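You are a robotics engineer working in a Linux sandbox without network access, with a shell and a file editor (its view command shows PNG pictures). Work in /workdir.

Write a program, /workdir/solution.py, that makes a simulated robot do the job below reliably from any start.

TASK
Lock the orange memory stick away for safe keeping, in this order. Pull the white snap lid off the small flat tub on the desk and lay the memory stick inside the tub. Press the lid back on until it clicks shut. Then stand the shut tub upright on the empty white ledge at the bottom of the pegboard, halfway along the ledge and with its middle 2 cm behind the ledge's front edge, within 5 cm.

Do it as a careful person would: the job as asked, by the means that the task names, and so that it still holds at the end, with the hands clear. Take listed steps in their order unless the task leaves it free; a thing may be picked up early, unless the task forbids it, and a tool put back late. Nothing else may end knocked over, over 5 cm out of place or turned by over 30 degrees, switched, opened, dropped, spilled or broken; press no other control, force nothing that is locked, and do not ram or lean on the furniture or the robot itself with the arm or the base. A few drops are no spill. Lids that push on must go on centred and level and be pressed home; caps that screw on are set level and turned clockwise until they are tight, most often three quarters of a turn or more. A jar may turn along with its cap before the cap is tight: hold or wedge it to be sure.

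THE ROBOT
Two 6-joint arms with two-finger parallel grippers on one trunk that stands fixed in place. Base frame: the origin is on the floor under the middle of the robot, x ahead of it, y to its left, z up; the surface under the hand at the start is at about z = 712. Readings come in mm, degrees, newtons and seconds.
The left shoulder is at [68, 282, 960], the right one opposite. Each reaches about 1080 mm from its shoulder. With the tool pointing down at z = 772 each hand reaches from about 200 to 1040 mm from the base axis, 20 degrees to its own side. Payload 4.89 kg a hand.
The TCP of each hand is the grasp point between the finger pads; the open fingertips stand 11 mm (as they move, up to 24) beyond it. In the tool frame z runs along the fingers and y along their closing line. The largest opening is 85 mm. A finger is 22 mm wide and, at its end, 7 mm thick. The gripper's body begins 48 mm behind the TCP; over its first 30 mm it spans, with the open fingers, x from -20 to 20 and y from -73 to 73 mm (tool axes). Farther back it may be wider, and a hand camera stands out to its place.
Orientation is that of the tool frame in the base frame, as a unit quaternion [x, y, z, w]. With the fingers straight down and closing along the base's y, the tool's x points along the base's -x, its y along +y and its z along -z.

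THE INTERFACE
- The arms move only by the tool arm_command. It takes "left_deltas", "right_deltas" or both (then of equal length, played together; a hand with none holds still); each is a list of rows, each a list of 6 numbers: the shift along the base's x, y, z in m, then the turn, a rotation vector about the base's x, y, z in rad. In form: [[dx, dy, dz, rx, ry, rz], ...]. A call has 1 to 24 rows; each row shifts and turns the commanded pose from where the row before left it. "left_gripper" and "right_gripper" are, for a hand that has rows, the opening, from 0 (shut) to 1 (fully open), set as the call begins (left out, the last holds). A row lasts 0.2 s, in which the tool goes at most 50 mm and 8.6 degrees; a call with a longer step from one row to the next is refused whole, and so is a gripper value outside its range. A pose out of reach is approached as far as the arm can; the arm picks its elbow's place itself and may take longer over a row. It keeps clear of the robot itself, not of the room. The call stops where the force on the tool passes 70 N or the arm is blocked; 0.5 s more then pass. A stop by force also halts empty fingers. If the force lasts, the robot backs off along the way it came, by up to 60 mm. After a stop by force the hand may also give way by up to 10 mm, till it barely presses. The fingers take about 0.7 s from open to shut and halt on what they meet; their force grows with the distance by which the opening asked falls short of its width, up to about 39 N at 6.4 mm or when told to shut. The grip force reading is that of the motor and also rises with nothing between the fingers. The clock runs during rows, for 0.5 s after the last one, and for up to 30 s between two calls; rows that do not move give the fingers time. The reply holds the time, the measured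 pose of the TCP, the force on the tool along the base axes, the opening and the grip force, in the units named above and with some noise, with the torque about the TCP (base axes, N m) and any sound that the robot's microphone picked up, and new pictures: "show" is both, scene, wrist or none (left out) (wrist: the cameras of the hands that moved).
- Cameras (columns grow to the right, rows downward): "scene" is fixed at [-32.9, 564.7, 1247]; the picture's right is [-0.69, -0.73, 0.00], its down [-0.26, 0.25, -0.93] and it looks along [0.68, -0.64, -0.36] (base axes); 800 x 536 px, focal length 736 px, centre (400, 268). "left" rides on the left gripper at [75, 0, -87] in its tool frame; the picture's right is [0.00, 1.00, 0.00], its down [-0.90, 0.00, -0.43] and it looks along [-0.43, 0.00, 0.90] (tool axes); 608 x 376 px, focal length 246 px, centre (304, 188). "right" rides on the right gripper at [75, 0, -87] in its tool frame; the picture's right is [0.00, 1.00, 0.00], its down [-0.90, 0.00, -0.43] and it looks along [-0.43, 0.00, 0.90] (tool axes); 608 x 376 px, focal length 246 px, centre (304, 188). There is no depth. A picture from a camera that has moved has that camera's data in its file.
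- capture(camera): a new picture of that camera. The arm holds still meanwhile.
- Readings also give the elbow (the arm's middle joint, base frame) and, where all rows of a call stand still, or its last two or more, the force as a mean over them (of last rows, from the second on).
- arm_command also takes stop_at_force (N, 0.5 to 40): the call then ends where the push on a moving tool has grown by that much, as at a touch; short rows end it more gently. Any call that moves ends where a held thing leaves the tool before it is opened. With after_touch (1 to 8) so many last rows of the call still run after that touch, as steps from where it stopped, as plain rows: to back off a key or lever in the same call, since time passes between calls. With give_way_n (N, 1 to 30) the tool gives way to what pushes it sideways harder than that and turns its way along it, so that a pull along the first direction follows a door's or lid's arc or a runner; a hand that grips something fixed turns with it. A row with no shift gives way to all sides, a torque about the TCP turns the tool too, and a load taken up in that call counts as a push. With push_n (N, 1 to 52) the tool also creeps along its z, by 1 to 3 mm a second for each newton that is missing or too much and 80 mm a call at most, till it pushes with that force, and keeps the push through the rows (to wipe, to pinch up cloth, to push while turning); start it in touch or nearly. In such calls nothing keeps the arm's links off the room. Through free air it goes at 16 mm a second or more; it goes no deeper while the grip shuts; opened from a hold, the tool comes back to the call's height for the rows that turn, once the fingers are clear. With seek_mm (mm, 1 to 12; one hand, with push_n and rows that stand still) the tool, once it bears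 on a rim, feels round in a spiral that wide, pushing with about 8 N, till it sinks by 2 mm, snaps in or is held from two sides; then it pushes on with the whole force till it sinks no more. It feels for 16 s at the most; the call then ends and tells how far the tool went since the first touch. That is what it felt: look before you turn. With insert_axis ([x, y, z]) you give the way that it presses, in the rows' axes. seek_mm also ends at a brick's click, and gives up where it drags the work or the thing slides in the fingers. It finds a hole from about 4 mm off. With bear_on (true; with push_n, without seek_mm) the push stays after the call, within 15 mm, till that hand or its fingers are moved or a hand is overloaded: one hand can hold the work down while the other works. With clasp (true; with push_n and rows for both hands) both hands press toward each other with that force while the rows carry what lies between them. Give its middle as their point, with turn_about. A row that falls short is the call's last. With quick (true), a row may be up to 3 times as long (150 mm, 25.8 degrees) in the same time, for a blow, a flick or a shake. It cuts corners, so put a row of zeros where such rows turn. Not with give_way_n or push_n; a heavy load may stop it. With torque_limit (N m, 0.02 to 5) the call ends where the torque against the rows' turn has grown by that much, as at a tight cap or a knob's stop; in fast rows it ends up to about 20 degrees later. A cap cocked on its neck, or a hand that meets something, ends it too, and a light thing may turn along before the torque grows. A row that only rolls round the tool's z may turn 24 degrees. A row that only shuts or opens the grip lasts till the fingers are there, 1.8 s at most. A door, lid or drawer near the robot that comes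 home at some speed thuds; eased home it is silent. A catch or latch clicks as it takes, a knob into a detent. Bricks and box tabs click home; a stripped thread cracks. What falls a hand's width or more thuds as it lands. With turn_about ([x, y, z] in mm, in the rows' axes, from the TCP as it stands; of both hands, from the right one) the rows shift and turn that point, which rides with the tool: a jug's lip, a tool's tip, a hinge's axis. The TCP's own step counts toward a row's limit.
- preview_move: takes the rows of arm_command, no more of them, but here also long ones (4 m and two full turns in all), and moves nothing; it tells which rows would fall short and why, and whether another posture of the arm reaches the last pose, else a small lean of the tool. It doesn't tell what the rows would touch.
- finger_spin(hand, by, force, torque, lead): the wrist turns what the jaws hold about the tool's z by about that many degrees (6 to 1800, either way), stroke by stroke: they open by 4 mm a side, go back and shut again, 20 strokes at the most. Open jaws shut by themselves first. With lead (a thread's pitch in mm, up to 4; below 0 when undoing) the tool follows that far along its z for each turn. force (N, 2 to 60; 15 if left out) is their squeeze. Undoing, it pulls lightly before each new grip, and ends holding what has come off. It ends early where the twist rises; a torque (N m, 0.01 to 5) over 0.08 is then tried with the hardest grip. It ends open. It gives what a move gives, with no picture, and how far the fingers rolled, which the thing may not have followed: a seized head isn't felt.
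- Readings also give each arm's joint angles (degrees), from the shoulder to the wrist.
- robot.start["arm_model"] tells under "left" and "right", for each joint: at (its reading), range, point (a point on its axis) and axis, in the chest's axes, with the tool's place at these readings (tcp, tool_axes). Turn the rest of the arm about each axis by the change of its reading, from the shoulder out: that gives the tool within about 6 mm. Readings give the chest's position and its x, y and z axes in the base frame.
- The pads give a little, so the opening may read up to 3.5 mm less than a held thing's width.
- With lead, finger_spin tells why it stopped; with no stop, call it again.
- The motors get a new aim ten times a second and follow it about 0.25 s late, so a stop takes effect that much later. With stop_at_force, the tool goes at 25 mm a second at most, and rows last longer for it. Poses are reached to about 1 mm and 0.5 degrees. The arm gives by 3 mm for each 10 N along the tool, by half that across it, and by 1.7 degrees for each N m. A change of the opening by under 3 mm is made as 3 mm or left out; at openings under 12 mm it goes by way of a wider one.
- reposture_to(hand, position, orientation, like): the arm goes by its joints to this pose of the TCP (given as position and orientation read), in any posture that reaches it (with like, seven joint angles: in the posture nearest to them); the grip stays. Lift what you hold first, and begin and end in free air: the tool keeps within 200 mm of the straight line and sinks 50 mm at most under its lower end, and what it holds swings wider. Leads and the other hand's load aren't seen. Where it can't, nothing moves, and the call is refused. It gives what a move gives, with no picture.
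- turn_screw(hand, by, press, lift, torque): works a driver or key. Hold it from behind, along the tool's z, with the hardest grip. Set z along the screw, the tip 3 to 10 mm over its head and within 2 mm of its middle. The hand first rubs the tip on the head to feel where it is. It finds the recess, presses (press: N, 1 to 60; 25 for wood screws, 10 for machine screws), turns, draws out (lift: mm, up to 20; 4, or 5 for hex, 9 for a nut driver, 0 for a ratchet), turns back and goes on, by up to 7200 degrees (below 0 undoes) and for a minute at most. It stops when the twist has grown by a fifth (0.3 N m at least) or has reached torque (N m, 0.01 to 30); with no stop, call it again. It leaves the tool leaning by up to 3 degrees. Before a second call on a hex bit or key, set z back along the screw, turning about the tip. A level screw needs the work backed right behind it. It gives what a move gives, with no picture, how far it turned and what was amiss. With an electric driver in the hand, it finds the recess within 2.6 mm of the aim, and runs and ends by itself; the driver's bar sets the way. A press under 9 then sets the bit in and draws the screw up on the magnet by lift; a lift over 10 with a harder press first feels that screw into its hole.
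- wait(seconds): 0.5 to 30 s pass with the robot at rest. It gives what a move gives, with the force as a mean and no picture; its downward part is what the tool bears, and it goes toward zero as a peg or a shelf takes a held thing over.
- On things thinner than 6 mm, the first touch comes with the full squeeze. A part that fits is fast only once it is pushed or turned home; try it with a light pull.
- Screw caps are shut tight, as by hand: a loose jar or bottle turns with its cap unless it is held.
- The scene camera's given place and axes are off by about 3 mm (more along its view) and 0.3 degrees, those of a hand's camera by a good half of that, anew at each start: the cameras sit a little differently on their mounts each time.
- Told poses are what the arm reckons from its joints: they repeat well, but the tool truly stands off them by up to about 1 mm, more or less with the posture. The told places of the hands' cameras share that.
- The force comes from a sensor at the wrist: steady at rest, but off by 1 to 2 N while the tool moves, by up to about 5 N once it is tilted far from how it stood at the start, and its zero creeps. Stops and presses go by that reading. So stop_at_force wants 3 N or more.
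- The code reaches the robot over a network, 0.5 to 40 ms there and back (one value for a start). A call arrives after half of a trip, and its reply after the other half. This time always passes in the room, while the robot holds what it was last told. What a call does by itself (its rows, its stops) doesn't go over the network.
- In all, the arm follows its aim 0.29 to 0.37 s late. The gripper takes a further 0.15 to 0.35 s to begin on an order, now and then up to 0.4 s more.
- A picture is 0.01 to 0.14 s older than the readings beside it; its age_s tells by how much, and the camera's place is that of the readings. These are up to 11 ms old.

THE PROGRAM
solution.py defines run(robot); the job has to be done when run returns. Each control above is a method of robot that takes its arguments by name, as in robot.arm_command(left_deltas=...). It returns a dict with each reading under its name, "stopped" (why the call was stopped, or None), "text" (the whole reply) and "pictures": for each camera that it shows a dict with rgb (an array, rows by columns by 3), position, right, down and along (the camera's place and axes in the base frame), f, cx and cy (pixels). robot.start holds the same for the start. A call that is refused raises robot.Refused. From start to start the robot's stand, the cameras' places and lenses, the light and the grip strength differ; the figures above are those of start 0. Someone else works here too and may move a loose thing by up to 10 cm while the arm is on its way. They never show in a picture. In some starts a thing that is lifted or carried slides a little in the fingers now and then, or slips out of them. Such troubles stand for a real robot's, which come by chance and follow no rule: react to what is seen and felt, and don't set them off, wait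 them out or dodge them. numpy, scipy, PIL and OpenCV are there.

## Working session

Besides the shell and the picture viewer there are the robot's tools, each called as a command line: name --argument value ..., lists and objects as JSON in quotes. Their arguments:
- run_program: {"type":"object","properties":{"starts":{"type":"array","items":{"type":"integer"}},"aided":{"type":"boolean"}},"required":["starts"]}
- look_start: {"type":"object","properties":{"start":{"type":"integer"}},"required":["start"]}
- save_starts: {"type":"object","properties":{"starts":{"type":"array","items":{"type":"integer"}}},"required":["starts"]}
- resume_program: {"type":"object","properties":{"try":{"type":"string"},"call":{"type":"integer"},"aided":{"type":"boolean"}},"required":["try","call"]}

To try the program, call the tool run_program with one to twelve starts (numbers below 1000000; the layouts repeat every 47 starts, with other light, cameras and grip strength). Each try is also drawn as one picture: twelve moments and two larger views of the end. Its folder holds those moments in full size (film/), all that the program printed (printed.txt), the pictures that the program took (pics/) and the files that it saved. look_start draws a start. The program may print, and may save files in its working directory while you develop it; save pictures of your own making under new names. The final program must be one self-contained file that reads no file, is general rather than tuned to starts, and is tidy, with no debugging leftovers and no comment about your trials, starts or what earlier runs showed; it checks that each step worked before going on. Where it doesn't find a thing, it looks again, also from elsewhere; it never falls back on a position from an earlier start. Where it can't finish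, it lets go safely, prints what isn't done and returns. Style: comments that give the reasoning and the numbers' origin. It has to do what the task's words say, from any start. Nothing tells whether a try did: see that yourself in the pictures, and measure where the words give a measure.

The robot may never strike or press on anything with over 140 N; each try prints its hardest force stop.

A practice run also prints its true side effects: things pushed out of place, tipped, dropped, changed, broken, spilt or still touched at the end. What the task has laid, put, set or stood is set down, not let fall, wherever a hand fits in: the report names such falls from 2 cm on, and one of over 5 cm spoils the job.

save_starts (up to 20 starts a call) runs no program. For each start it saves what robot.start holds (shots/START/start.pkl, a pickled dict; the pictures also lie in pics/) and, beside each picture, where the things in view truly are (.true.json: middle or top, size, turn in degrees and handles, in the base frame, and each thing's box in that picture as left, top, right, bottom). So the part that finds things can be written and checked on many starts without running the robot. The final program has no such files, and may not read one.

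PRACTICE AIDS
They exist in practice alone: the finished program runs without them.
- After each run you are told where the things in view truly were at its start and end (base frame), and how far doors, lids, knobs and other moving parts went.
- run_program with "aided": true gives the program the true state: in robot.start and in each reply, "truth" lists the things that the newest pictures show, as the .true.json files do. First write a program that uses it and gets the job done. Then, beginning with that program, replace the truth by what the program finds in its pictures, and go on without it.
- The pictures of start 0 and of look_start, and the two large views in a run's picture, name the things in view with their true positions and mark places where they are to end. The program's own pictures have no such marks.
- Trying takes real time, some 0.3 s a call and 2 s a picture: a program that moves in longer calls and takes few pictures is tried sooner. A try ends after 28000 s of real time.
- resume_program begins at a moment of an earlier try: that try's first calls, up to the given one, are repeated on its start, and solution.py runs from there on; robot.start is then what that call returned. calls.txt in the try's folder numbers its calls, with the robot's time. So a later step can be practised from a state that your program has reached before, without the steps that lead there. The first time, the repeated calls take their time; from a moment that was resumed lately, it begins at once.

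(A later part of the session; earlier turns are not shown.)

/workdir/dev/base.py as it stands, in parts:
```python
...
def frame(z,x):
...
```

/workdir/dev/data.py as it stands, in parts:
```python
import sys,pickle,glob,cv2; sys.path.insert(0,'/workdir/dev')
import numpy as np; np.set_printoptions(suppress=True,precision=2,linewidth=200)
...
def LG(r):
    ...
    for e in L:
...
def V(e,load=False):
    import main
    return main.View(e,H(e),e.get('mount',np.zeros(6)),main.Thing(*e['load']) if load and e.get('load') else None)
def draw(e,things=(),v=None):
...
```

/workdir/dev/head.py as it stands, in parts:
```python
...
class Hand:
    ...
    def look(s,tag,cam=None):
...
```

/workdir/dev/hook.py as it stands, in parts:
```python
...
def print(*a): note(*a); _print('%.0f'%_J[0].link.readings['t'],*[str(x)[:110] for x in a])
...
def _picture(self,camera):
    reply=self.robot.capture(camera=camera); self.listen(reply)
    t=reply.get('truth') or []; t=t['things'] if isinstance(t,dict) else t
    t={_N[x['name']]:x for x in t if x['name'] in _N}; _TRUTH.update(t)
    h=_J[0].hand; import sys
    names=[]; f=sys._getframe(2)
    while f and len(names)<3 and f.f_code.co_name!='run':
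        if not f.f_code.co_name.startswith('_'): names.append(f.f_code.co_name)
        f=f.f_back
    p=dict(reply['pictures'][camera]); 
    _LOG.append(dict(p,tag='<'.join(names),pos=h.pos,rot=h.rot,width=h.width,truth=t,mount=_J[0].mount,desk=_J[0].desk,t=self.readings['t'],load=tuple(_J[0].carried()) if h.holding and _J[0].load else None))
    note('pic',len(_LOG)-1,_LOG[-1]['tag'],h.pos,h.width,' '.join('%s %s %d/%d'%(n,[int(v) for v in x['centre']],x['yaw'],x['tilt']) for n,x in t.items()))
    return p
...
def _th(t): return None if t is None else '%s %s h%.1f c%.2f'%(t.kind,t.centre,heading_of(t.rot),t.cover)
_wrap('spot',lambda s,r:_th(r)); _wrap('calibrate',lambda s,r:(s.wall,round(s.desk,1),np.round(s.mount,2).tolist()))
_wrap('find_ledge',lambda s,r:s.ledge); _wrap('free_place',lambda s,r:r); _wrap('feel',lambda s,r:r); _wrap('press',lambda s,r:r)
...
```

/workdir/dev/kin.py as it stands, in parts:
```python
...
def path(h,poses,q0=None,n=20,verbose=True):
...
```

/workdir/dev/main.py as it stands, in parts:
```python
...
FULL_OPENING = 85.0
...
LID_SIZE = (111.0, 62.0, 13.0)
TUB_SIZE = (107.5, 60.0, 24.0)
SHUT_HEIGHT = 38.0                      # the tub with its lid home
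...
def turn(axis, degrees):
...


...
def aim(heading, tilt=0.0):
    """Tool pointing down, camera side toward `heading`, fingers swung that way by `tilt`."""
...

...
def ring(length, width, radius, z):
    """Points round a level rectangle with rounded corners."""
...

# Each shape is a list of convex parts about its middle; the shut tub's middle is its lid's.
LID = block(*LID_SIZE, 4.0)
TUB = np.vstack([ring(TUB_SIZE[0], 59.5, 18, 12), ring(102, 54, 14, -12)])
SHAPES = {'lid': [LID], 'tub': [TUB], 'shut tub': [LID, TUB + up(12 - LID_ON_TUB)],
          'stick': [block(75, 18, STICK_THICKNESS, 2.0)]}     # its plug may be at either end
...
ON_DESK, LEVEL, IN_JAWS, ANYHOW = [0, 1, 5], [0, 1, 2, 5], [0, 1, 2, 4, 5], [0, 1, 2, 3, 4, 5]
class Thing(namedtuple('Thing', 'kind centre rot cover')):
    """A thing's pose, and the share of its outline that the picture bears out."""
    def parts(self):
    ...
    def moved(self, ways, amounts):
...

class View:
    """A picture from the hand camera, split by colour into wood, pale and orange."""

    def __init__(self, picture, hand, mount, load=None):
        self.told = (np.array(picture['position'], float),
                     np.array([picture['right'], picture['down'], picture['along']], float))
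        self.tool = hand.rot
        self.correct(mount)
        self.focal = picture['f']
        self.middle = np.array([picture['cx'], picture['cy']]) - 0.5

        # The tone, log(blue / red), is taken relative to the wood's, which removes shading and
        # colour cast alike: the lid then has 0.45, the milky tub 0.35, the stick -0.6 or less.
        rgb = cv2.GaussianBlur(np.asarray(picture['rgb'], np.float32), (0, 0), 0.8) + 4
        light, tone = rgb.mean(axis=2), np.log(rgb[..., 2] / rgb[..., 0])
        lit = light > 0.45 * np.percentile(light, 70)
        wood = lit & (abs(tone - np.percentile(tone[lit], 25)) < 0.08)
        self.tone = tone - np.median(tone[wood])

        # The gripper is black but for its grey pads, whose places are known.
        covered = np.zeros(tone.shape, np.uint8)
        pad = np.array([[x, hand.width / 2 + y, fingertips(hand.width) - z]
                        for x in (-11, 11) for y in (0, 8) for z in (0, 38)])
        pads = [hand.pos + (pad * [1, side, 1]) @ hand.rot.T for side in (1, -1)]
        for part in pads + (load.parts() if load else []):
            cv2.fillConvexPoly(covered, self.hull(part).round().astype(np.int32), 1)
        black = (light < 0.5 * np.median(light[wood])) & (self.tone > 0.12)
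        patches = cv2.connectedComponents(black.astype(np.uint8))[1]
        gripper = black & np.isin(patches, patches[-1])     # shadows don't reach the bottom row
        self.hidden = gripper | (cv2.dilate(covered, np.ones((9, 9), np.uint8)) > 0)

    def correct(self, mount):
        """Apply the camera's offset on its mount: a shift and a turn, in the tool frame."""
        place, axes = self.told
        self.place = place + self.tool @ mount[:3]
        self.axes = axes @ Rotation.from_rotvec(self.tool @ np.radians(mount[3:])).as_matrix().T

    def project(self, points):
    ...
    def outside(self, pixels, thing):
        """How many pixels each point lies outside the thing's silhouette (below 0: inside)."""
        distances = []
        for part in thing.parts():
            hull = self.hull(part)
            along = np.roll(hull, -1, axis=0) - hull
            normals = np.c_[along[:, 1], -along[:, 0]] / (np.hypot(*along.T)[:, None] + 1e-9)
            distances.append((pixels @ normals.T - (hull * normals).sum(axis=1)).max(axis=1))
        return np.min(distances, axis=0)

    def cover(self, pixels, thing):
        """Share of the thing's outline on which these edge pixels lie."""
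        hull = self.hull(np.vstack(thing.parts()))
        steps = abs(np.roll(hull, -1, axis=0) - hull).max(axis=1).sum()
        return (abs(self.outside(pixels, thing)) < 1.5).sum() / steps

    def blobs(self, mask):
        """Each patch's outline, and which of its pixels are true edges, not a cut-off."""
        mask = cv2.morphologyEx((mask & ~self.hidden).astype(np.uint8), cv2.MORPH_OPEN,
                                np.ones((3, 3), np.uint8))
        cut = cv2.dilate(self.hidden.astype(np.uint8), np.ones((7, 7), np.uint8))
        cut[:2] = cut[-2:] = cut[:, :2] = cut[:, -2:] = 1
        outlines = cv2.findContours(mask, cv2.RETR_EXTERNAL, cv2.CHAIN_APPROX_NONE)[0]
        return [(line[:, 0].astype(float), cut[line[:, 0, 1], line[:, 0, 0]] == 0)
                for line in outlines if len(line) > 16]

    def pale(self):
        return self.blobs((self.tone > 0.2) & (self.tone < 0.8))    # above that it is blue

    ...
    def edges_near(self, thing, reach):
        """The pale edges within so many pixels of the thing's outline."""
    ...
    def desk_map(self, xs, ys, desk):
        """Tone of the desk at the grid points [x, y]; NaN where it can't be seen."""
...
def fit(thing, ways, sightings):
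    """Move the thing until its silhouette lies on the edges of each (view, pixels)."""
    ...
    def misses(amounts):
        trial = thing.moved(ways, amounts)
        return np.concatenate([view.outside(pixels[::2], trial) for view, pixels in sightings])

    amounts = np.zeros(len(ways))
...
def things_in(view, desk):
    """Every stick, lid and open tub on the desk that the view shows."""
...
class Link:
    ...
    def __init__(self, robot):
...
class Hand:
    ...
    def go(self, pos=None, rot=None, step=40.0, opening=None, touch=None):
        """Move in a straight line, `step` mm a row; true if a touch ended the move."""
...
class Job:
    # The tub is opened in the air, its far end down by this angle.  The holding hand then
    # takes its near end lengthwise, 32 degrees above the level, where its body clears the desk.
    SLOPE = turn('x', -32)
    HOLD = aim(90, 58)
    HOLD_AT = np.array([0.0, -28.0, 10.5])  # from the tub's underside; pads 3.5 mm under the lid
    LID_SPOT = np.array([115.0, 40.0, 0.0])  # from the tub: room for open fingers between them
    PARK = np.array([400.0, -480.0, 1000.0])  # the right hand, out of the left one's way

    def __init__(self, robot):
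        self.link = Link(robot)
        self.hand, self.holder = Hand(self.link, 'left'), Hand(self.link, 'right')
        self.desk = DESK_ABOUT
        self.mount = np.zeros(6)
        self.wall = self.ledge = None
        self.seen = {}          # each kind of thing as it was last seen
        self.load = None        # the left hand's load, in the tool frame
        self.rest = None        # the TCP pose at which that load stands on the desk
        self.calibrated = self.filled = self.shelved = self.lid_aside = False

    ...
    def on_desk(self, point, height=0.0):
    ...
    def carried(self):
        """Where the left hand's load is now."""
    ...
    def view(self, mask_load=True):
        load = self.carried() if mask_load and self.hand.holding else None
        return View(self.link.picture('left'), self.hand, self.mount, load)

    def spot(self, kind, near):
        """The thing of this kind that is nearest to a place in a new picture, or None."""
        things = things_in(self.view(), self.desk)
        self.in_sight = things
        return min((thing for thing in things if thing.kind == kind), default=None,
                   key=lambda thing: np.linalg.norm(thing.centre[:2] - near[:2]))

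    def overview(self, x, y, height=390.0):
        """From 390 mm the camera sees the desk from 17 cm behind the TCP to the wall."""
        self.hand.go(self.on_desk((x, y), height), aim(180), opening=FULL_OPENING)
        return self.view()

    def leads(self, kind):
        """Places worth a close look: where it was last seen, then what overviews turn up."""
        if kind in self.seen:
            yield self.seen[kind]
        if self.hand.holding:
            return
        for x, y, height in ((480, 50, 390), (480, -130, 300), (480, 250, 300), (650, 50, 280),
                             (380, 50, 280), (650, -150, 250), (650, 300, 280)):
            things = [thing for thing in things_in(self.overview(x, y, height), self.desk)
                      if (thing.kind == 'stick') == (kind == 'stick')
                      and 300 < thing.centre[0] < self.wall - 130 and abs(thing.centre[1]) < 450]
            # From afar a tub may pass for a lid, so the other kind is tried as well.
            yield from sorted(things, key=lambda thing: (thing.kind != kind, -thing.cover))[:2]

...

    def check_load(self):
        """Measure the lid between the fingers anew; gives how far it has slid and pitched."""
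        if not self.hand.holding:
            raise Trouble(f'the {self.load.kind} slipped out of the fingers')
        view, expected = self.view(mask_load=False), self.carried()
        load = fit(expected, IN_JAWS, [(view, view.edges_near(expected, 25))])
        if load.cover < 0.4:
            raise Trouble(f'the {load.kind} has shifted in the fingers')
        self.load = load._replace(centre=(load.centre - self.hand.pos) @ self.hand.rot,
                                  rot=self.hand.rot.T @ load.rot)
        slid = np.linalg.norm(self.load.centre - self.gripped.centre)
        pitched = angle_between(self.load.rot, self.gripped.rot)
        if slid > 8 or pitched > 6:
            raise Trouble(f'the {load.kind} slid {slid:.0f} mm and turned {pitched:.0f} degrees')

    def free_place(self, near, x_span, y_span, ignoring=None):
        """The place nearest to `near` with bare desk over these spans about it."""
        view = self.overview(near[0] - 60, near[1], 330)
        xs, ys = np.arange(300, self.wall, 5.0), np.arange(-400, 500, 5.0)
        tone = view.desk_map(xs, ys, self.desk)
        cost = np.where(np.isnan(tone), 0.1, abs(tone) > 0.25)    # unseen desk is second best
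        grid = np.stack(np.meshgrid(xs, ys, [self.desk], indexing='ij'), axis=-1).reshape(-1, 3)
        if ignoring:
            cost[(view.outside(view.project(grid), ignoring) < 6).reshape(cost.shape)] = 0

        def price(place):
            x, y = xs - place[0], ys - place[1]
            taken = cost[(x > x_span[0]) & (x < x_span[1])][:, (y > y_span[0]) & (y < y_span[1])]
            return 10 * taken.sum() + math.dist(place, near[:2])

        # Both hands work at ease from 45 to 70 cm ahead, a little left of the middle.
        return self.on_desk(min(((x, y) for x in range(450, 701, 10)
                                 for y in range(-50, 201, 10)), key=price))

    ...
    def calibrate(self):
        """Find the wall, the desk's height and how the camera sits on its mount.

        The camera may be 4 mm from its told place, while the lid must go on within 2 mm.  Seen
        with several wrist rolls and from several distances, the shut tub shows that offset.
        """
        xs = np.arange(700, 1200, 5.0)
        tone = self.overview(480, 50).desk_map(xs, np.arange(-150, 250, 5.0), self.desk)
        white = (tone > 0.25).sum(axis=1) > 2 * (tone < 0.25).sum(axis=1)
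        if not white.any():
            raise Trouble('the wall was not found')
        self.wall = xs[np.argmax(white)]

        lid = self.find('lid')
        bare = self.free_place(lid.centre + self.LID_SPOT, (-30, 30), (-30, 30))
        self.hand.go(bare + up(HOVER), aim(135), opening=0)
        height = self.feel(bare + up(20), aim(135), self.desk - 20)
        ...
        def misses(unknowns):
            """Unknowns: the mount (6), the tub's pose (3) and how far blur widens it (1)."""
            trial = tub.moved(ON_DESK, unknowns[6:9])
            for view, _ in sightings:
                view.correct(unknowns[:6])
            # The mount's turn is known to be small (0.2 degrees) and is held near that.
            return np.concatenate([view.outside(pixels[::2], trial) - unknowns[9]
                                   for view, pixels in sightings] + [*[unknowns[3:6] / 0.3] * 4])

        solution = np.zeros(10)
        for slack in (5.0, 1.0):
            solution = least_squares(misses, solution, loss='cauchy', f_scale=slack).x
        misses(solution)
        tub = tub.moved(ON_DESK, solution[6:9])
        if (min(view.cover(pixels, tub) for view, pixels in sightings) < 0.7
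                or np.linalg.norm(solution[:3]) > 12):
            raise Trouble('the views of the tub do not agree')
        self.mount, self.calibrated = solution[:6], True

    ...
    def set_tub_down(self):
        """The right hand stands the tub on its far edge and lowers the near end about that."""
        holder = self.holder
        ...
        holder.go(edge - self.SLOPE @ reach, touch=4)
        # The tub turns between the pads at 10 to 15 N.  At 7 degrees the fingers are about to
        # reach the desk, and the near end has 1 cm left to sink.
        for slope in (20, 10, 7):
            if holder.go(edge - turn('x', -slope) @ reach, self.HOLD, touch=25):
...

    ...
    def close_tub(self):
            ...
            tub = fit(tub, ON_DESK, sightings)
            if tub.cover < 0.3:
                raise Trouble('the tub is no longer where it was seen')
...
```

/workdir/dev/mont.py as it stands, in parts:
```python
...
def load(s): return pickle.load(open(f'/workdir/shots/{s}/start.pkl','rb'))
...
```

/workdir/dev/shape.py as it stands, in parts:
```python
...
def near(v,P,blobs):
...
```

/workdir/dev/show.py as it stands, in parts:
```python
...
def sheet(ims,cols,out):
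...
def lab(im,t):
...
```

```bash
cd /workdir; cat > /tmp/t3.py <<'E'
import sys; sys.path.insert(0,'/workdir/dev')
from data import *; from main import *
L=LG('015_start4'); ims=[]
def T(e,k):
    x=e['truth'][k]; return Thing(k,np.array(x['centre']),turn('z',x['yaw']),0)
for i in (14,15,37,38,55,56):
    e=L[i]; v=V(e,load=i in(37,38)); ims.append(lab(draw(e,[T(e,'tub' if i in (37,38) else 'lid')],v),str(i)))
sheet(ims,2,'v.png')
tub=Thing('shut tub',np.array([550,0,743.5]),turn('z',90),0)
S=[(V(L[i]),None) for i in (5,6,7,8)]; S=[(v,v.edges_near(tub,20)) for v,_ in S]
for desk in (712.,712.4):
  for fix in (None,0.0,0.5):
    t0=tub._replace(centre=np.array([550,0,desk+31.5]))
    def m(u):
        t=t0.moved(ON_DESK,u[6:9])
        for v,_ in S: v.correct(u[:6])
        return np.concatenate([v.outside(p[::2],t)-(u[9] if fix is None else fix) for v,p in S]+[u[3:6]/0.3]*4)
    s=least_squares(m,np.zeros(10),loss='cauchy'); print(desk,fix,s.x,t0.moved(ON_DESK,s.x[6:9]).centre,np.median(abs(s.fun)),s.cost)
E
python3 /tmp/t3.py
```

```text
712.0 None [ 0.4   2.53 -0.91  0.07 -0.02 -0.14  0.61 -0.47 -0.03  0.73] [550.47   0.61 743.5 ] 0.24961329089485695 68.20912600742541
712.0 0.0 [ 0.08  2.54  0.62  0.07  0.01 -0.13  0.66 -0.46 -0.04  0.  ] [550.46   0.66 743.5 ] 0.29605650827042496 97.95112361566845
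712.0 0.5 [ 0.34  2.53 -0.42  0.07 -0.02 -0.13  0.62 -0.46 -0.03  0.  ] [550.46   0.62 743.5 ] 0.2593622784701921 71.19696352133036
712.4 None [ 0.4   2.53 -1.32  0.07 -0.02 -0.14  0.6  -0.47 -0.03  0.73] [550.47   0.6  743.9 ] 0.24970165856439952 68.21490860692109
712.4 0.0 [ 0.07  2.54  0.22  0.07  0.01 -0.13  0.66 -0.46 -0.04  0.  ] [550.46   0.66 743.9 ] 0.29655757376912817 98.04042614465575
712.4 0.5 [ 0.34  2.53 -0.82  0.07 -0.02 -0.14  0.61 -0.46 -0.03  0.  ] [550.46   0.61 743.9 ] 0.2596707770224569 71.22643601416797
```

View /workdir/v.png

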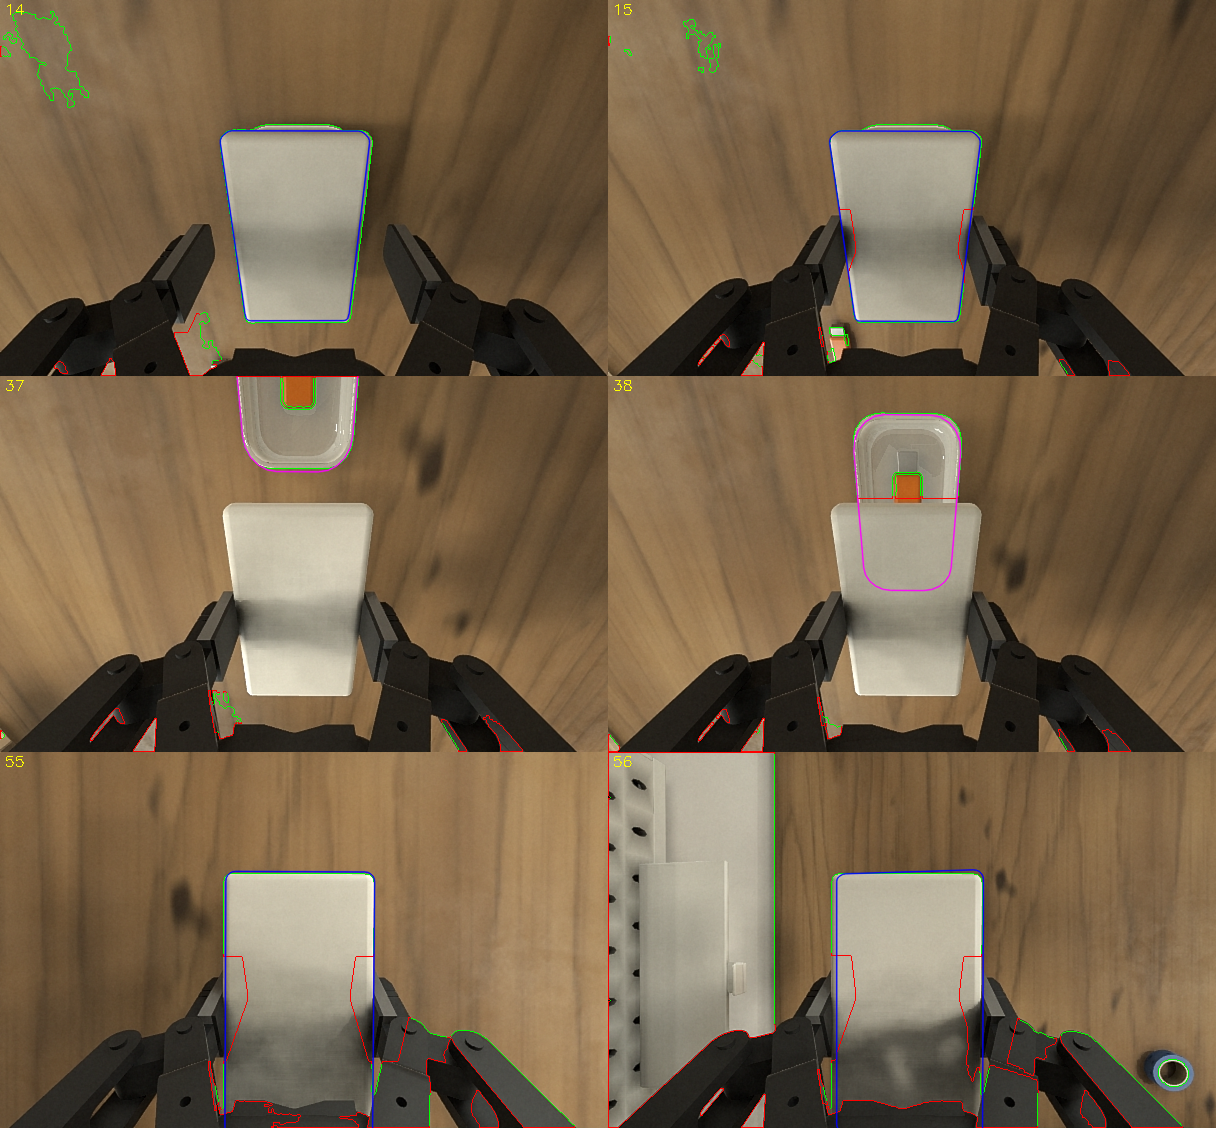

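```bash
cd /workdir; python3 - <<'E'
s=open('dev/main.py').read()
def rep(a,b,n=1):
    global s
    assert s.count(a)>=1,a
    s=s.replace(a,b)
rep('''        # The gripper is black but for its grey pads, whose places are known.
''','''        # The gripper is dark grey but for its light pads, whose places are known.
''')
rep('''        black = (light < 0.5 * np.median(light[wood])) & (self.tone > 0.12)
        patches = cv2.connectedComponents(black.astype(np.uint8))[1]
        gripper = black & np.isin(patches, patches[-1])     # shadows don't reach the bottom row
        self.hidden = gripper | (cv2.dilate(covered, np.ones((9, 9), np.uint8)) > 0)
''','''        dark = ((light < 0.8 * np.median(light[wood])) & (self.tone > 0.12)).astype(np.uint8)
        patches = cv2.connectedComponents(cv2.morphologyEx(dark, cv2.MORPH_OPEN, square(5)))[1]
        gripper = (patches > 0) & np.isin(patches, patches[-1])     # it reaches the bottom row
        self.hidden = cv2.dilate(gripper.astype(np.uint8), square(3)) | cv2.dilate(covered, square(9))
        # An outline that runs along something hidden, or along the frame, is no true edge.
        self.cut = cv2.dilate(self.hidden, square(7)) > 0
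        self.cut[:2] = self.cut[-2:] = self.cut[:, :2] = self.cut[:, -2:] = True
''')
rep('''class View:
''','''def square(size):
    return np.ones((size, size), np.uint8)


class View:
''')
rep('''    def __init__(self, picture, hand, mount, load=None):''','''    def __init__(self, picture, hand, optics, load=None):''')
rep('''        self.correct(mount)
''','''        self.correct(optics)
''')
rep('''    def correct(self, mount):
        """Apply the camera's offset on its mount: a shift and a turn, in the tool frame."""
        place, axes = self.told
        self.place = place + self.tool @ mount[:3]
        self.axes = axes @ Rotation.from_rotvec(self.tool @ np.radians(mount[3:])).as_matrix().T
''','''    def correct(self, optics):
        """Apply the camera's shift and turn on its mount, and the pixels that blur adds."""
        place, axes = self.told
        self.place = place + self.tool @ optics[:3]
        self.axes = axes @ Rotation.from_rotvec(self.tool @ np.radians(optics[3:6])).as_matrix().T
        self.blur = optics[6]
''')
rep("        return np.min(distances, axis=0)\n","        return np.min(distances, axis=0) - self.blur\n")
a=s.index('    def cover(self, pixels, thing):'); b=s.index('    def pale(self):')
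s=s[:a]+'''    def cover(self, pixels, thing):
        """Share of the thing's outline, as far as it can be seen, that has edge pixels on it."""
        hull = self.hull(np.vstack(thing.parts())).round().astype(np.int32)
        length = abs(np.roll(hull, -1, axis=0) - hull).max(axis=1).sum()
        drawn = cv2.polylines(np.zeros_like(self.hidden), [hull], True, 1)
        visible = max(drawn[~self.cut].sum(), 0.4 * length, 1)
        return (abs(self.outside(pixels, thing)) < 1.5).sum() / visible

    def blobs(self, mask):
        """Each patch's outline, and which of its pixels are true edges."""
        mask = cv2.morphologyEx(mask & (1 - self.hidden), cv2.MORPH_OPEN, square(3))
        outlines = cv2.findContours(mask, cv2.RETR_EXTERNAL, cv2.CHAIN_APPROX_NONE)[0]
        return [(line[:, 0].astype(float), ~self.cut[line[:, 0, 1], line[:, 0, 0]])
                for line in outlines if len(line) > 16]

'''+s[b:]
rep("        self.mount = np.zeros(6)\n","        self.optics = np.r_[np.zeros(6), 0.7]\n")
rep("self.hand, self.mount, load)","self.hand, self.optics, load)")
rep('''            """Unknowns: the mount (6), the tub's pose (3) and how far blur widens it (1)."""
            trial = tub.moved(ON_DESK, unknowns[6:9])
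            for view, _ in sightings:
                view.correct(unknowns[:6])
''','''            """The unknowns are the optics' seven figures and the tub's pose."""
            trial = tub.moved(ON_DESK, unknowns[7:])
            for view, _ in sightings:
                view.correct(unknowns[:7])
''')
rep('''[view.outside(pixels[::2], trial) - unknowns[9]
                                   for view, pixels in sightings] + [*[unknowns[3:6] / 0.3] * 4])''','''[view.outside(pixels[::2], trial) for view, pixels in sightings]
                                  + 4 * [unknowns[3:6] / 0.3])''')
rep("tub = tub.moved(ON_DESK, solution[6:9])","tub = tub.moved(ON_DESK, solution[7:])")
rep("self.mount, self.calibrated = solution[:6], True","self.optics, self.calibrated = solution[:7], True")
rep('''        view, expected = self.view(mask_load=False), self.carried()
''','''        view, expected = self.view(mask_load=False), self.carried()
        expected = expected._replace(kind='shut tub' if self.link.lid_on else 'lid')
''')
rep("if load.cover < 0.4:","if load.cover < 0.6:")
rep("if tub.cover < 0.3:","if tub.cover < 0.6:")
rep("np.array([0.0, -28.0, 10.5])  # from the tub's underside; pads 3.5 mm under the lid","np.array([0.0, -28.0, 9.0])   # from the tub's underside; pads 5 mm under the lid")
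rep("for slope in (20, 10, 7):","for slope in (20, 12, 8):")
rep("At 7 degrees the fingers","At 8 degrees the fingers")
# shapes are given right side up; the load's frame must be too
open('dev/main.py','w').write(s)
h=open('dev/hook.py').read().replace('_J[0].mount','_J[0].optics').replace('s.mount','s.optics').replace("(s.wall,round(s.desk,1),","(float(s.wall),float(round(s.desk,1)),"); open('dev/hook.py','w').write(h)
d=open('dev/data.py').read().replace("e.get('mount',np.zeros(6))","np.r_[e.get('mount',np.zeros(6)),0.7][:7]"); open('dev/data.py','w').write(d)
E
cat > /tmp/t4.py <<'E'
import sys; sys.path.insert(0,'/workdir/dev')
from data import *; from main import *
L=LG('015_start4')
for i,e in enumerate(L):
    if e['tag'].startswith('spot'):
        print(i,e['tag'],' | '.join('%s %s c%.2f'%(t.kind,(t.centre-e['truth'][t.kind]['centre']).round(1),t.cover) for t in things_in(V(e,True),712.4)))
    if e['tag'].startswith('check_load'):
        v=V(e); t=Thing(*e['load'])._replace(kind='lid' if 'close' in e['tag'] else 'shut tub'); t=fit(t,IN_JAWS,[(v,v.edges_near(t,25))])
        print(i,e['tag'],(t.centre-e['pos'])@e['rot'],(np.array(e['truth']['lid']['centre'])-e['pos'])@e['rot'],t.cover)
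for i in (37,44,51):
    x=L[i]['truth']['tub']; t=Thing('tub',np.array(x['centre'])+[2,2,.4],turn('z',91),0); S=[(v,v.edges_near(t,20)) for v in (V(L[i],True),V(L[i+1],True))]
    t=fit(t,ON_DESK,S); print(t.centre,x['centre'],t.cover)
E
python3 /tmp/t4.py; awk '$1>296 && $1<313 || $1>333' runs/015_start4/trace.txt | cut -c1-130
```

```text
2 spot<find<calibrate stick [ 0.4 -0.9  0.9] c1.00 | lid [-2.   0.2 -0.5] c1.00
4 spot<find<calibrate stick [ 4.4 -2.2  0.9] c1.00 | lid [-2.   0.3 -0.7] c1.00
11 spot<find<lid_at stick [ 6.2 -4.   0.9] c1.00 | lid [0.5 0.7 1.2] c0.98
13 spot<find<lid_at stick [ 7.4 -2.   0.9] c1.00 | lid [0.6 0.9 0.6] c1.00
14 spot<pick<pick_lid lid [0.5 0.6 1.2] c0.87
15 check_load<open_tub [-1.64 -0.03 13.36] [-1.96 -0.4  13.71] 0.8276595744680851
16 spot<find<lid_at stick [ 2.1 -1.   0.9] c1.00 | lid [0.3 0.9 1. ] c0.99
18 spot<find<lid_at stick [ 7.2 -3.   0.9] c1.00 | lid [0.4 0.9 0.8] c1.00
19 spot<pick<pick_lid lid [0.2 0.7 1.2] c0.87
20 check_load<open_tub [-0.95  0.14 13.79] [-1.77 -0.62 15.39] 0.9207708779443254
21 spot<find<lid_at stick [ 2.5 -2.   0.9] c1.00 | lid [1.  1.  0.8] c1.00
23 spot<find<lid_at lid [1.1 0.7 0.9] c1.00
24 spot<pick<pick_lid lid [1.  1.  1.4] c0.87
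25 check_load<open_tub [-1.2   0.31 13.85] [-1.12 -0.62 14.9 ] 0.8301486199575372
26 spot<find<lay_lid_aside tub [0.3 0.2 0.4] c0.93 | lid [0.5 0.1 1.2] c1.01
27 spot<find<stick_is_in stick [ 4.4 -5.1  0.9] c1.00 | tub [0.4 2.  0.4] c1.01 | lid [0.5 0.7 1.1] c1.00
29 spot<find<put_stick_in stick [ 0.6 -5.5  0.9] c1.00 | tub [-374.  -286.1    0.4] c0.49
30 spot<pick<put_stick_in stick [ 0.4 -4.1  0.9] c1.00
31 spot<find<put_stick_in tub [0.3 0.5 0.4] c0.96 | lid [0.4 0.8 1. ] c1.01
32 spot<find<stick_is_in stick [-0.  -7.1 -3.1] c1.00 | tub [0.2 2.1 0.4] c1.00 | lid [0.4 0.6 1.4] c1.01
33 spot<find<stick_is_in stick [ 0.2 -7.3 -3.1] c1.00 | tub [0.5 1.7 0.4] c1.01 | lid [0.6 0.4 1.2] c1.00
34 spot<find<lid_at stick [-1.9 -4.9 -3.1] c1.00 | tub [0.2 0.5 0.4] c0.95 | lid [0.4 0.4 1.3] c1.00
35 spot<pick<pick_lid lid [0.4 0.2 1.5] c1.00
36 check_load<close_tub [-0.75  0.03 14.23] [-0.55 -0.46 15.2 ] 1.0063829787234042
39 spot<find<lay_lid_aside stick [-2.1 -4.7 -3.1] c1.00 | tub [0.2 0.4 0.4] c0.94 | lid [0.9 0.5 1.1] c1.01
40 spot<find<stick_is_in stick [-0.2 -7.  -3.1] c1.00 | tub [0.2 2.1 0.4] c0.99 | lid [1.  1.2 1.2] c1.01
41 spot<find<lid_at stick [-1.9 -7.3 -3.1] c1.00 | tub [0.2 0.2 0.4] c0.93 | lid [1.  0.6 1. ] c1.01
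42 spot<pick<pick_lid lid [0.9 0.9 1.7] c0.99
43 check_load<close_tub [-1.04 -0.09 13.81] [-1.02 -0.39 14.91] 1.0106382978723405
46 spot<find<lay_lid_aside stick [-1.7 -5.8 -3.1] c1.00 | tub [0.4 0.4 0.4] c0.96 | lid [0.8 0.3 0.9] c1.01
47 spot<find<stick_is_in stick [ 0.2 -7.1 -3.1] c1.00 | tub [0.3 1.8 0.4] c1.01 | lid [0.7 0.8 1.2] c1.00
48 spot<find<lid_at stick [-1.8 -7.1 -3.1] c1.00 | tub [0.3 0.3 0.4] c0.95 | lid [0.8 0.5 1.4] c1.01
49 spot<pick<pick_lid lid [0.4 0.4 1.7] c0.99
50 check_load<close_tub [-1.13  0.22 14.05] [-1.3  0.3 15.2] 1.0107296137339057
53 spot<find<lid_at lid [-0.   0.6  1. ] c1.00
54 spot<pick<pick_lid lid [-0.   0.9  1. ] c0.99
55 check_load<shelve [ 3.41  0.21 -6.04] [ 4.46  0.68 -5.53] 0.9970501474926253
56 check_load<shelve [ 3.17  0.06 -6.05] [ 4.01  0.58 -4.76] 0.9247842170160295
[551.16  -9.08 724.4 ] [551.0, -10.0, 724.0] 0.6743421052631579
[551.13  -9.28 724.4 ] [551.0, -10.0, 724.0] 0.6616688396349413
[551.09  -8.94 724.4 ] [551.0, -10.0, 724.0] 0.6949934123847167
 297.5     l [551.1 -48.2 798. ] F [ 0.5 -0.2  0. ] w 62.0   
 297.5 pic 52 close_tub [551.1 -48.2 798. ] 62.0 tub [551, -10, 724] -90/0 stick [551, -4, 720] 0/90 lid [551, -50, 783] -90/0
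 299.1     l [551.3  -8.  776.9] F [ 0.5 -0.2  0.2] w 62.0   
 300.1     l [550.9  -8.8 766. ] F [0.2 0.2 0.6] w 62.0   
 301.2     l [550.6  -8.9 763.8] F [ 0.3 -0.1  0.1] w 62.0   
 302.3     l [550.6  -7.8 761.8] F [-0.2 -0.4  0.2] w 62.0   
 303.4     l [551.4  -8.7 759.7] F [-0.1  0.2  0.7] w 62.0   
 304.5     l [551.2  -8.3 759.5] F [ 0.6 -0.6  3.7] w 62.0   
 305.6     l [551.1  -8.8 759.4] F [0.1 0.5 9.3] w 62.0   
 306.7     l [551.3  -8.7 759.4] F [-0.2 -0.3 11.1] w 62.0   
 307.8     l [551.4  -8.4 759.3] F [ 0.2 -0.7 15.4] w 62.0   
 308.9     l [551.1  -8.2 758.9] F [ 0.5  0.6 19. ] w 62.0   
 310.0     l [551.1  -8.2 758.3] F [-0.8  1.8 22.4] w 62.0   snap
 311.1     l [548.9  -7.5 758.9] F [ 0.8 -0.1 -0.8] w 62.0   
 311.1 >> press True
 312.6     l [548.9  -7.5 759. ] F [ 0.3  0.2 -0.1] w 75.9   
 333.7     l [740.3  52.6 980.1] F [ 1.2 -0.8 -0.2] w 61.7   
 333.7 pic 56 check_load<shelve [740.3  52.6 980.1] 61.7 tub [742, 51, 967] -90/7 stick [742, 57, 964] 0/90 lid [739, 51, 986] -90
 333.7 >> check_load [ 3.7 -0.  -7. ] pitch 0.3 c0.45
 335.5     l [815.3  53.5 977. ] F [ 0.8 -0.8 -0.3] w 61.7   
 339.8     l [899.6  54.  976.1] F [ 0.9 -0.3 -0.3] w 61.7 5  
 341.7     l [899.5  53.3 952.2] F [ 0.8 -0.8  2. ] w 61.7 3 stopped in row 2 (left hand): the force  
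 343.0     l [899.5  53.4 952.2] F [ 0.7 -0.8  1.1] w 70.3   
 345.9     l [894.3  74.4 997.4] F [ 1.1 -0.1  0.5] w 70.3 6  
 347.6     l [ 832.2   52.2 1013.3] F [ 0.9 -0.4 -0.6] w 0.0   
 348.9     l [832.4  53.5 957.6] F [ 0.8 -0.7 -0.2] w 0.0   
 351.5     l [874.8  53.2 957.1] F [ 0.3 -0.8 -0.5] w 0.0 5  
 352.6     l [852.6  53.3 957.2] F [ 0.8 -0.9 -0.3] w 0.0   
 353.9     l [852.1  52.7 998.1] F [ 1.  -0.6 -0.6] w 0.0   
 355.2     l [896.9  52.7 998. ] F [ 1.  -0.2 -0.1] w 0.0   
 357.0     l [897.   52.6 979.1] F [ 1.2 -0.8  0.9] w 0.0 3 stopped in row 1 (left hand): the force  
 358.1     l [896.1  53.3 998.2] F [ 0.5 -1.  -0.5] w 0.0   
 358.1 >> feel 956.0775307907453
 359.2     l [915.8  53.5 998.2] F [ 0.9 -0.7 -0.1] w 0.0   
 361.0     l [916.5  52.6 979. ] F [ 1.  -0.5  0.7] w 0.0 3 stopped in row 1 (left hand): the force  
 362.1     l [915.8  53.3 998. ] F [ 0.6 -0.5 -0.4] w 0.0   
 362.1 >> feel 955.9775307907453
 363.4     l [ 915.8   53.2 1007.7] F [ 0.6 -0.6 -0.8] w 0.0 8  
 365.4     l [ 770.2   53.6 1007.9] F [ 1.  -0.7 -0.6] w 0.0   
 365.4 Done: the stick is in the shut tub, and the tub stands on the ledge.
cpu 6.6
```

```bash
cd /workdir; cat > /tmp/t5.py <<'E'
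import sys; sys.path.insert(0,'/workdir/dev')
from data import *; import main; from main import *
for run in sys.argv[1:]:
    L=LG(run); S=[]; c0=None
    for i,e in enumerate(L):
        x=e['truth'].get('tub')
        if x and (e['tag'].startswith(('spot<find<stick_is','close_tub','spot<find<lay','spot<find<put'))) and x['centre'][2]==724:
            if c0 is None: c0=x
            if x['centre']!=c0['centre'] or x['yaw']!=c0['yaw']: continue
            t=Thing('tub',np.array(x['centre'])+[0,0,e['desk']-712],turn('z',x['yaw']),0); v=V(e,True); p=v.edges_near(t,8)
            if len(p)>80: S.append((v,p,e['tag'])); t0=t
    def m(u,sep=False):
        main.SHAPES['tub']=[np.vstack([ring(u[3],u[4],u[5],u[6]),ring(u[7],u[8],u[9],-12)])]
        t=t0.moved(ON_DESK,u[:3]); r=[v.outside(p,t) for v,p,_ in S]
        return r if sep else np.concatenate(r)
    u0=np.array([0,0,0,107.5,59.5,18,12,102,54,14.])
    s=least_squares(m,u0,loss='cauchy'); print(run,len(S),s.x,np.median(abs(s.fun)))
    print('   ',[round(float(np.mean(abs(r)<1.5)),2) for r in m(s.x,True)])
E
python3 /tmp/t5.py 015_start4; python3 - <<'E'
import sys; sys.path.insert(0,'/workdir/dev')
from data import *; from main import *
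L=LG('015_start4'); ims=[]
x=L[37]['truth']['tub']; t=Thing('tub',np.array([551.16,-9.1,724.4]),turn('z',90),0)
for i,(r0,c0) in ((37,(0,200)),(38,(20,200)),(33,(90,200))):
    e=L[i]; v=V(e,True); im=cv2.resize(draw(e,[],v)[r0:r0+170,c0:c0+200],None,fx=3,fy=3,interpolation=cv2.INTER_NEAREST)
    cv2.polylines(im,[((v.hull(t.parts()[0])-[c0,r0]+.5)*3).round().astype(np.int32)],True,(255,0,255),1); ims.append(im)
sheet(ims,3,'/workdir/v.png')
E
```

```text
015_start4 15 [ -1.08   0.22   0.09 105.77  59.15  14.9   11.91 103.13  53.54  10.93] 0.26485571960126886
    [0.71, 1.0, 1.0, 1.0, 1.0, 1.0, 1.0, 0.72, 1.0, 1.0, 1.0, 0.71, 1.0, 1.0, 1.0]
```

View /workdir/v.png

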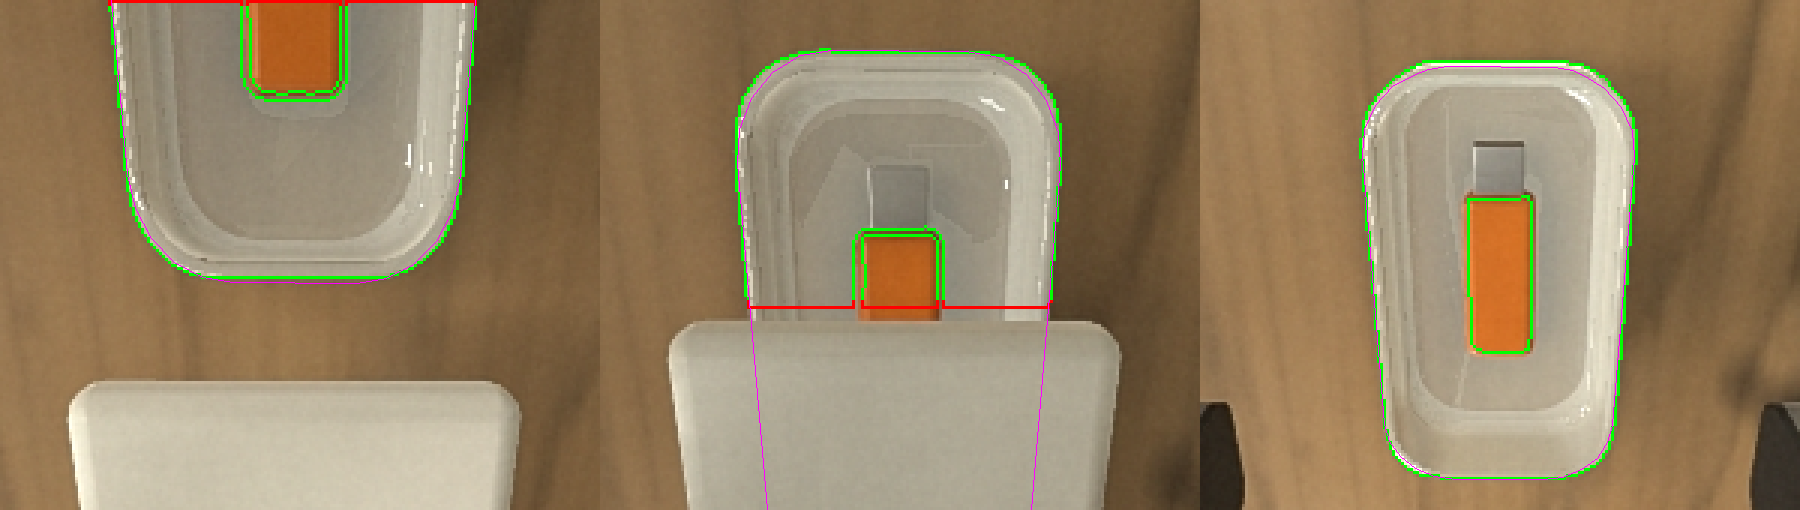

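```bash
cd /workdir; python3 - <<'E'
s=open('dev/main.py').read()
def rep(a,b):
    global s
    assert s.count(a)>=1,a
    s=s.replace(a,b)
rep("TUB_SIZE = (107.5, 60.0, 24.0)","TUB_SIZE = (106.0, 60.0, 24.0)")
rep("ring(TUB_SIZE[0], 59.5, 18, 12), ring(102, 54, 14, -12)","ring(TUB_SIZE[0], 59.2, 15, 12), ring(103, 53.5, 11, -12)")
rep('''    def spot(self, kind, near):
        """The thing of this kind that is nearest to a place in a new picture, or None."""
        things = things_in(self.view(), self.desk)
        self.in_sight = things
        return min((thing for thing in things if thing.kind == kind), default=None,
''','''    def look(self):
        """What lies in a new picture, on the part of the desk where the hand can work."""
        self.in_sight = [thing for thing in things_in(self.view(), self.desk)
                         if 320 < thing.centre[0] < self.wall - 150 and abs(thing.centre[1]) < 450]
        return self.in_sight

    def spot(self, kind, near):
        """The thing of this kind that is nearest to a place in a new picture, or None."""
        return min((thing for thing in self.look() if thing.kind == kind), default=None,
''')
rep('''        self.hand.go(self.on_desk((x, y), height), aim(180), opening=FULL_OPENING)
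        return self.view()
''','''        self.hand.go(self.on_desk((x, y), height), aim(180), opening=FULL_OPENING)
''')
rep('''            things = [thing for thing in things_in(self.overview(x, y, height), self.desk)
                      if (thing.kind == 'stick') == (kind == 'stick')
                      and 300 < thing.centre[0] < self.wall - 130 and abs(thing.centre[1]) < 450]
''','''            self.overview(x, y, height)
            things = [thing for thing in self.look() if (thing.kind == 'stick') == (kind == 'stick')]
''')
rep("        view = self.overview(near[0] - 60, near[1], 330)\n","        self.overview(near[0] - 60, near[1], 330)\n        view = self.view()\n")
rep("        tone = self.overview(480, 50).desk_map(","        self.overview(480, 50)\n        tone = self.view().desk_map(")
rep("        self.seen = {}  ","        self.in_sight = []      # the things in the latest picture\n        self.seen = {}  ")
open('dev/main.py','w').write(s)
E
cat dev/main.py dev/hook.py > solution.py
cat > dev/tr.sh <<'E'
#!/bin/bash
# usage: tr.sh run from to  -> the trace between two robot times
awk -v a=$2 -v b=$3 '$1>=a && $1<=b' /workdir/runs/$1/trace.txt | cut -c1-${4:-170}
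E
chmod +x dev/tr.sh
```

```text
(no output)
```

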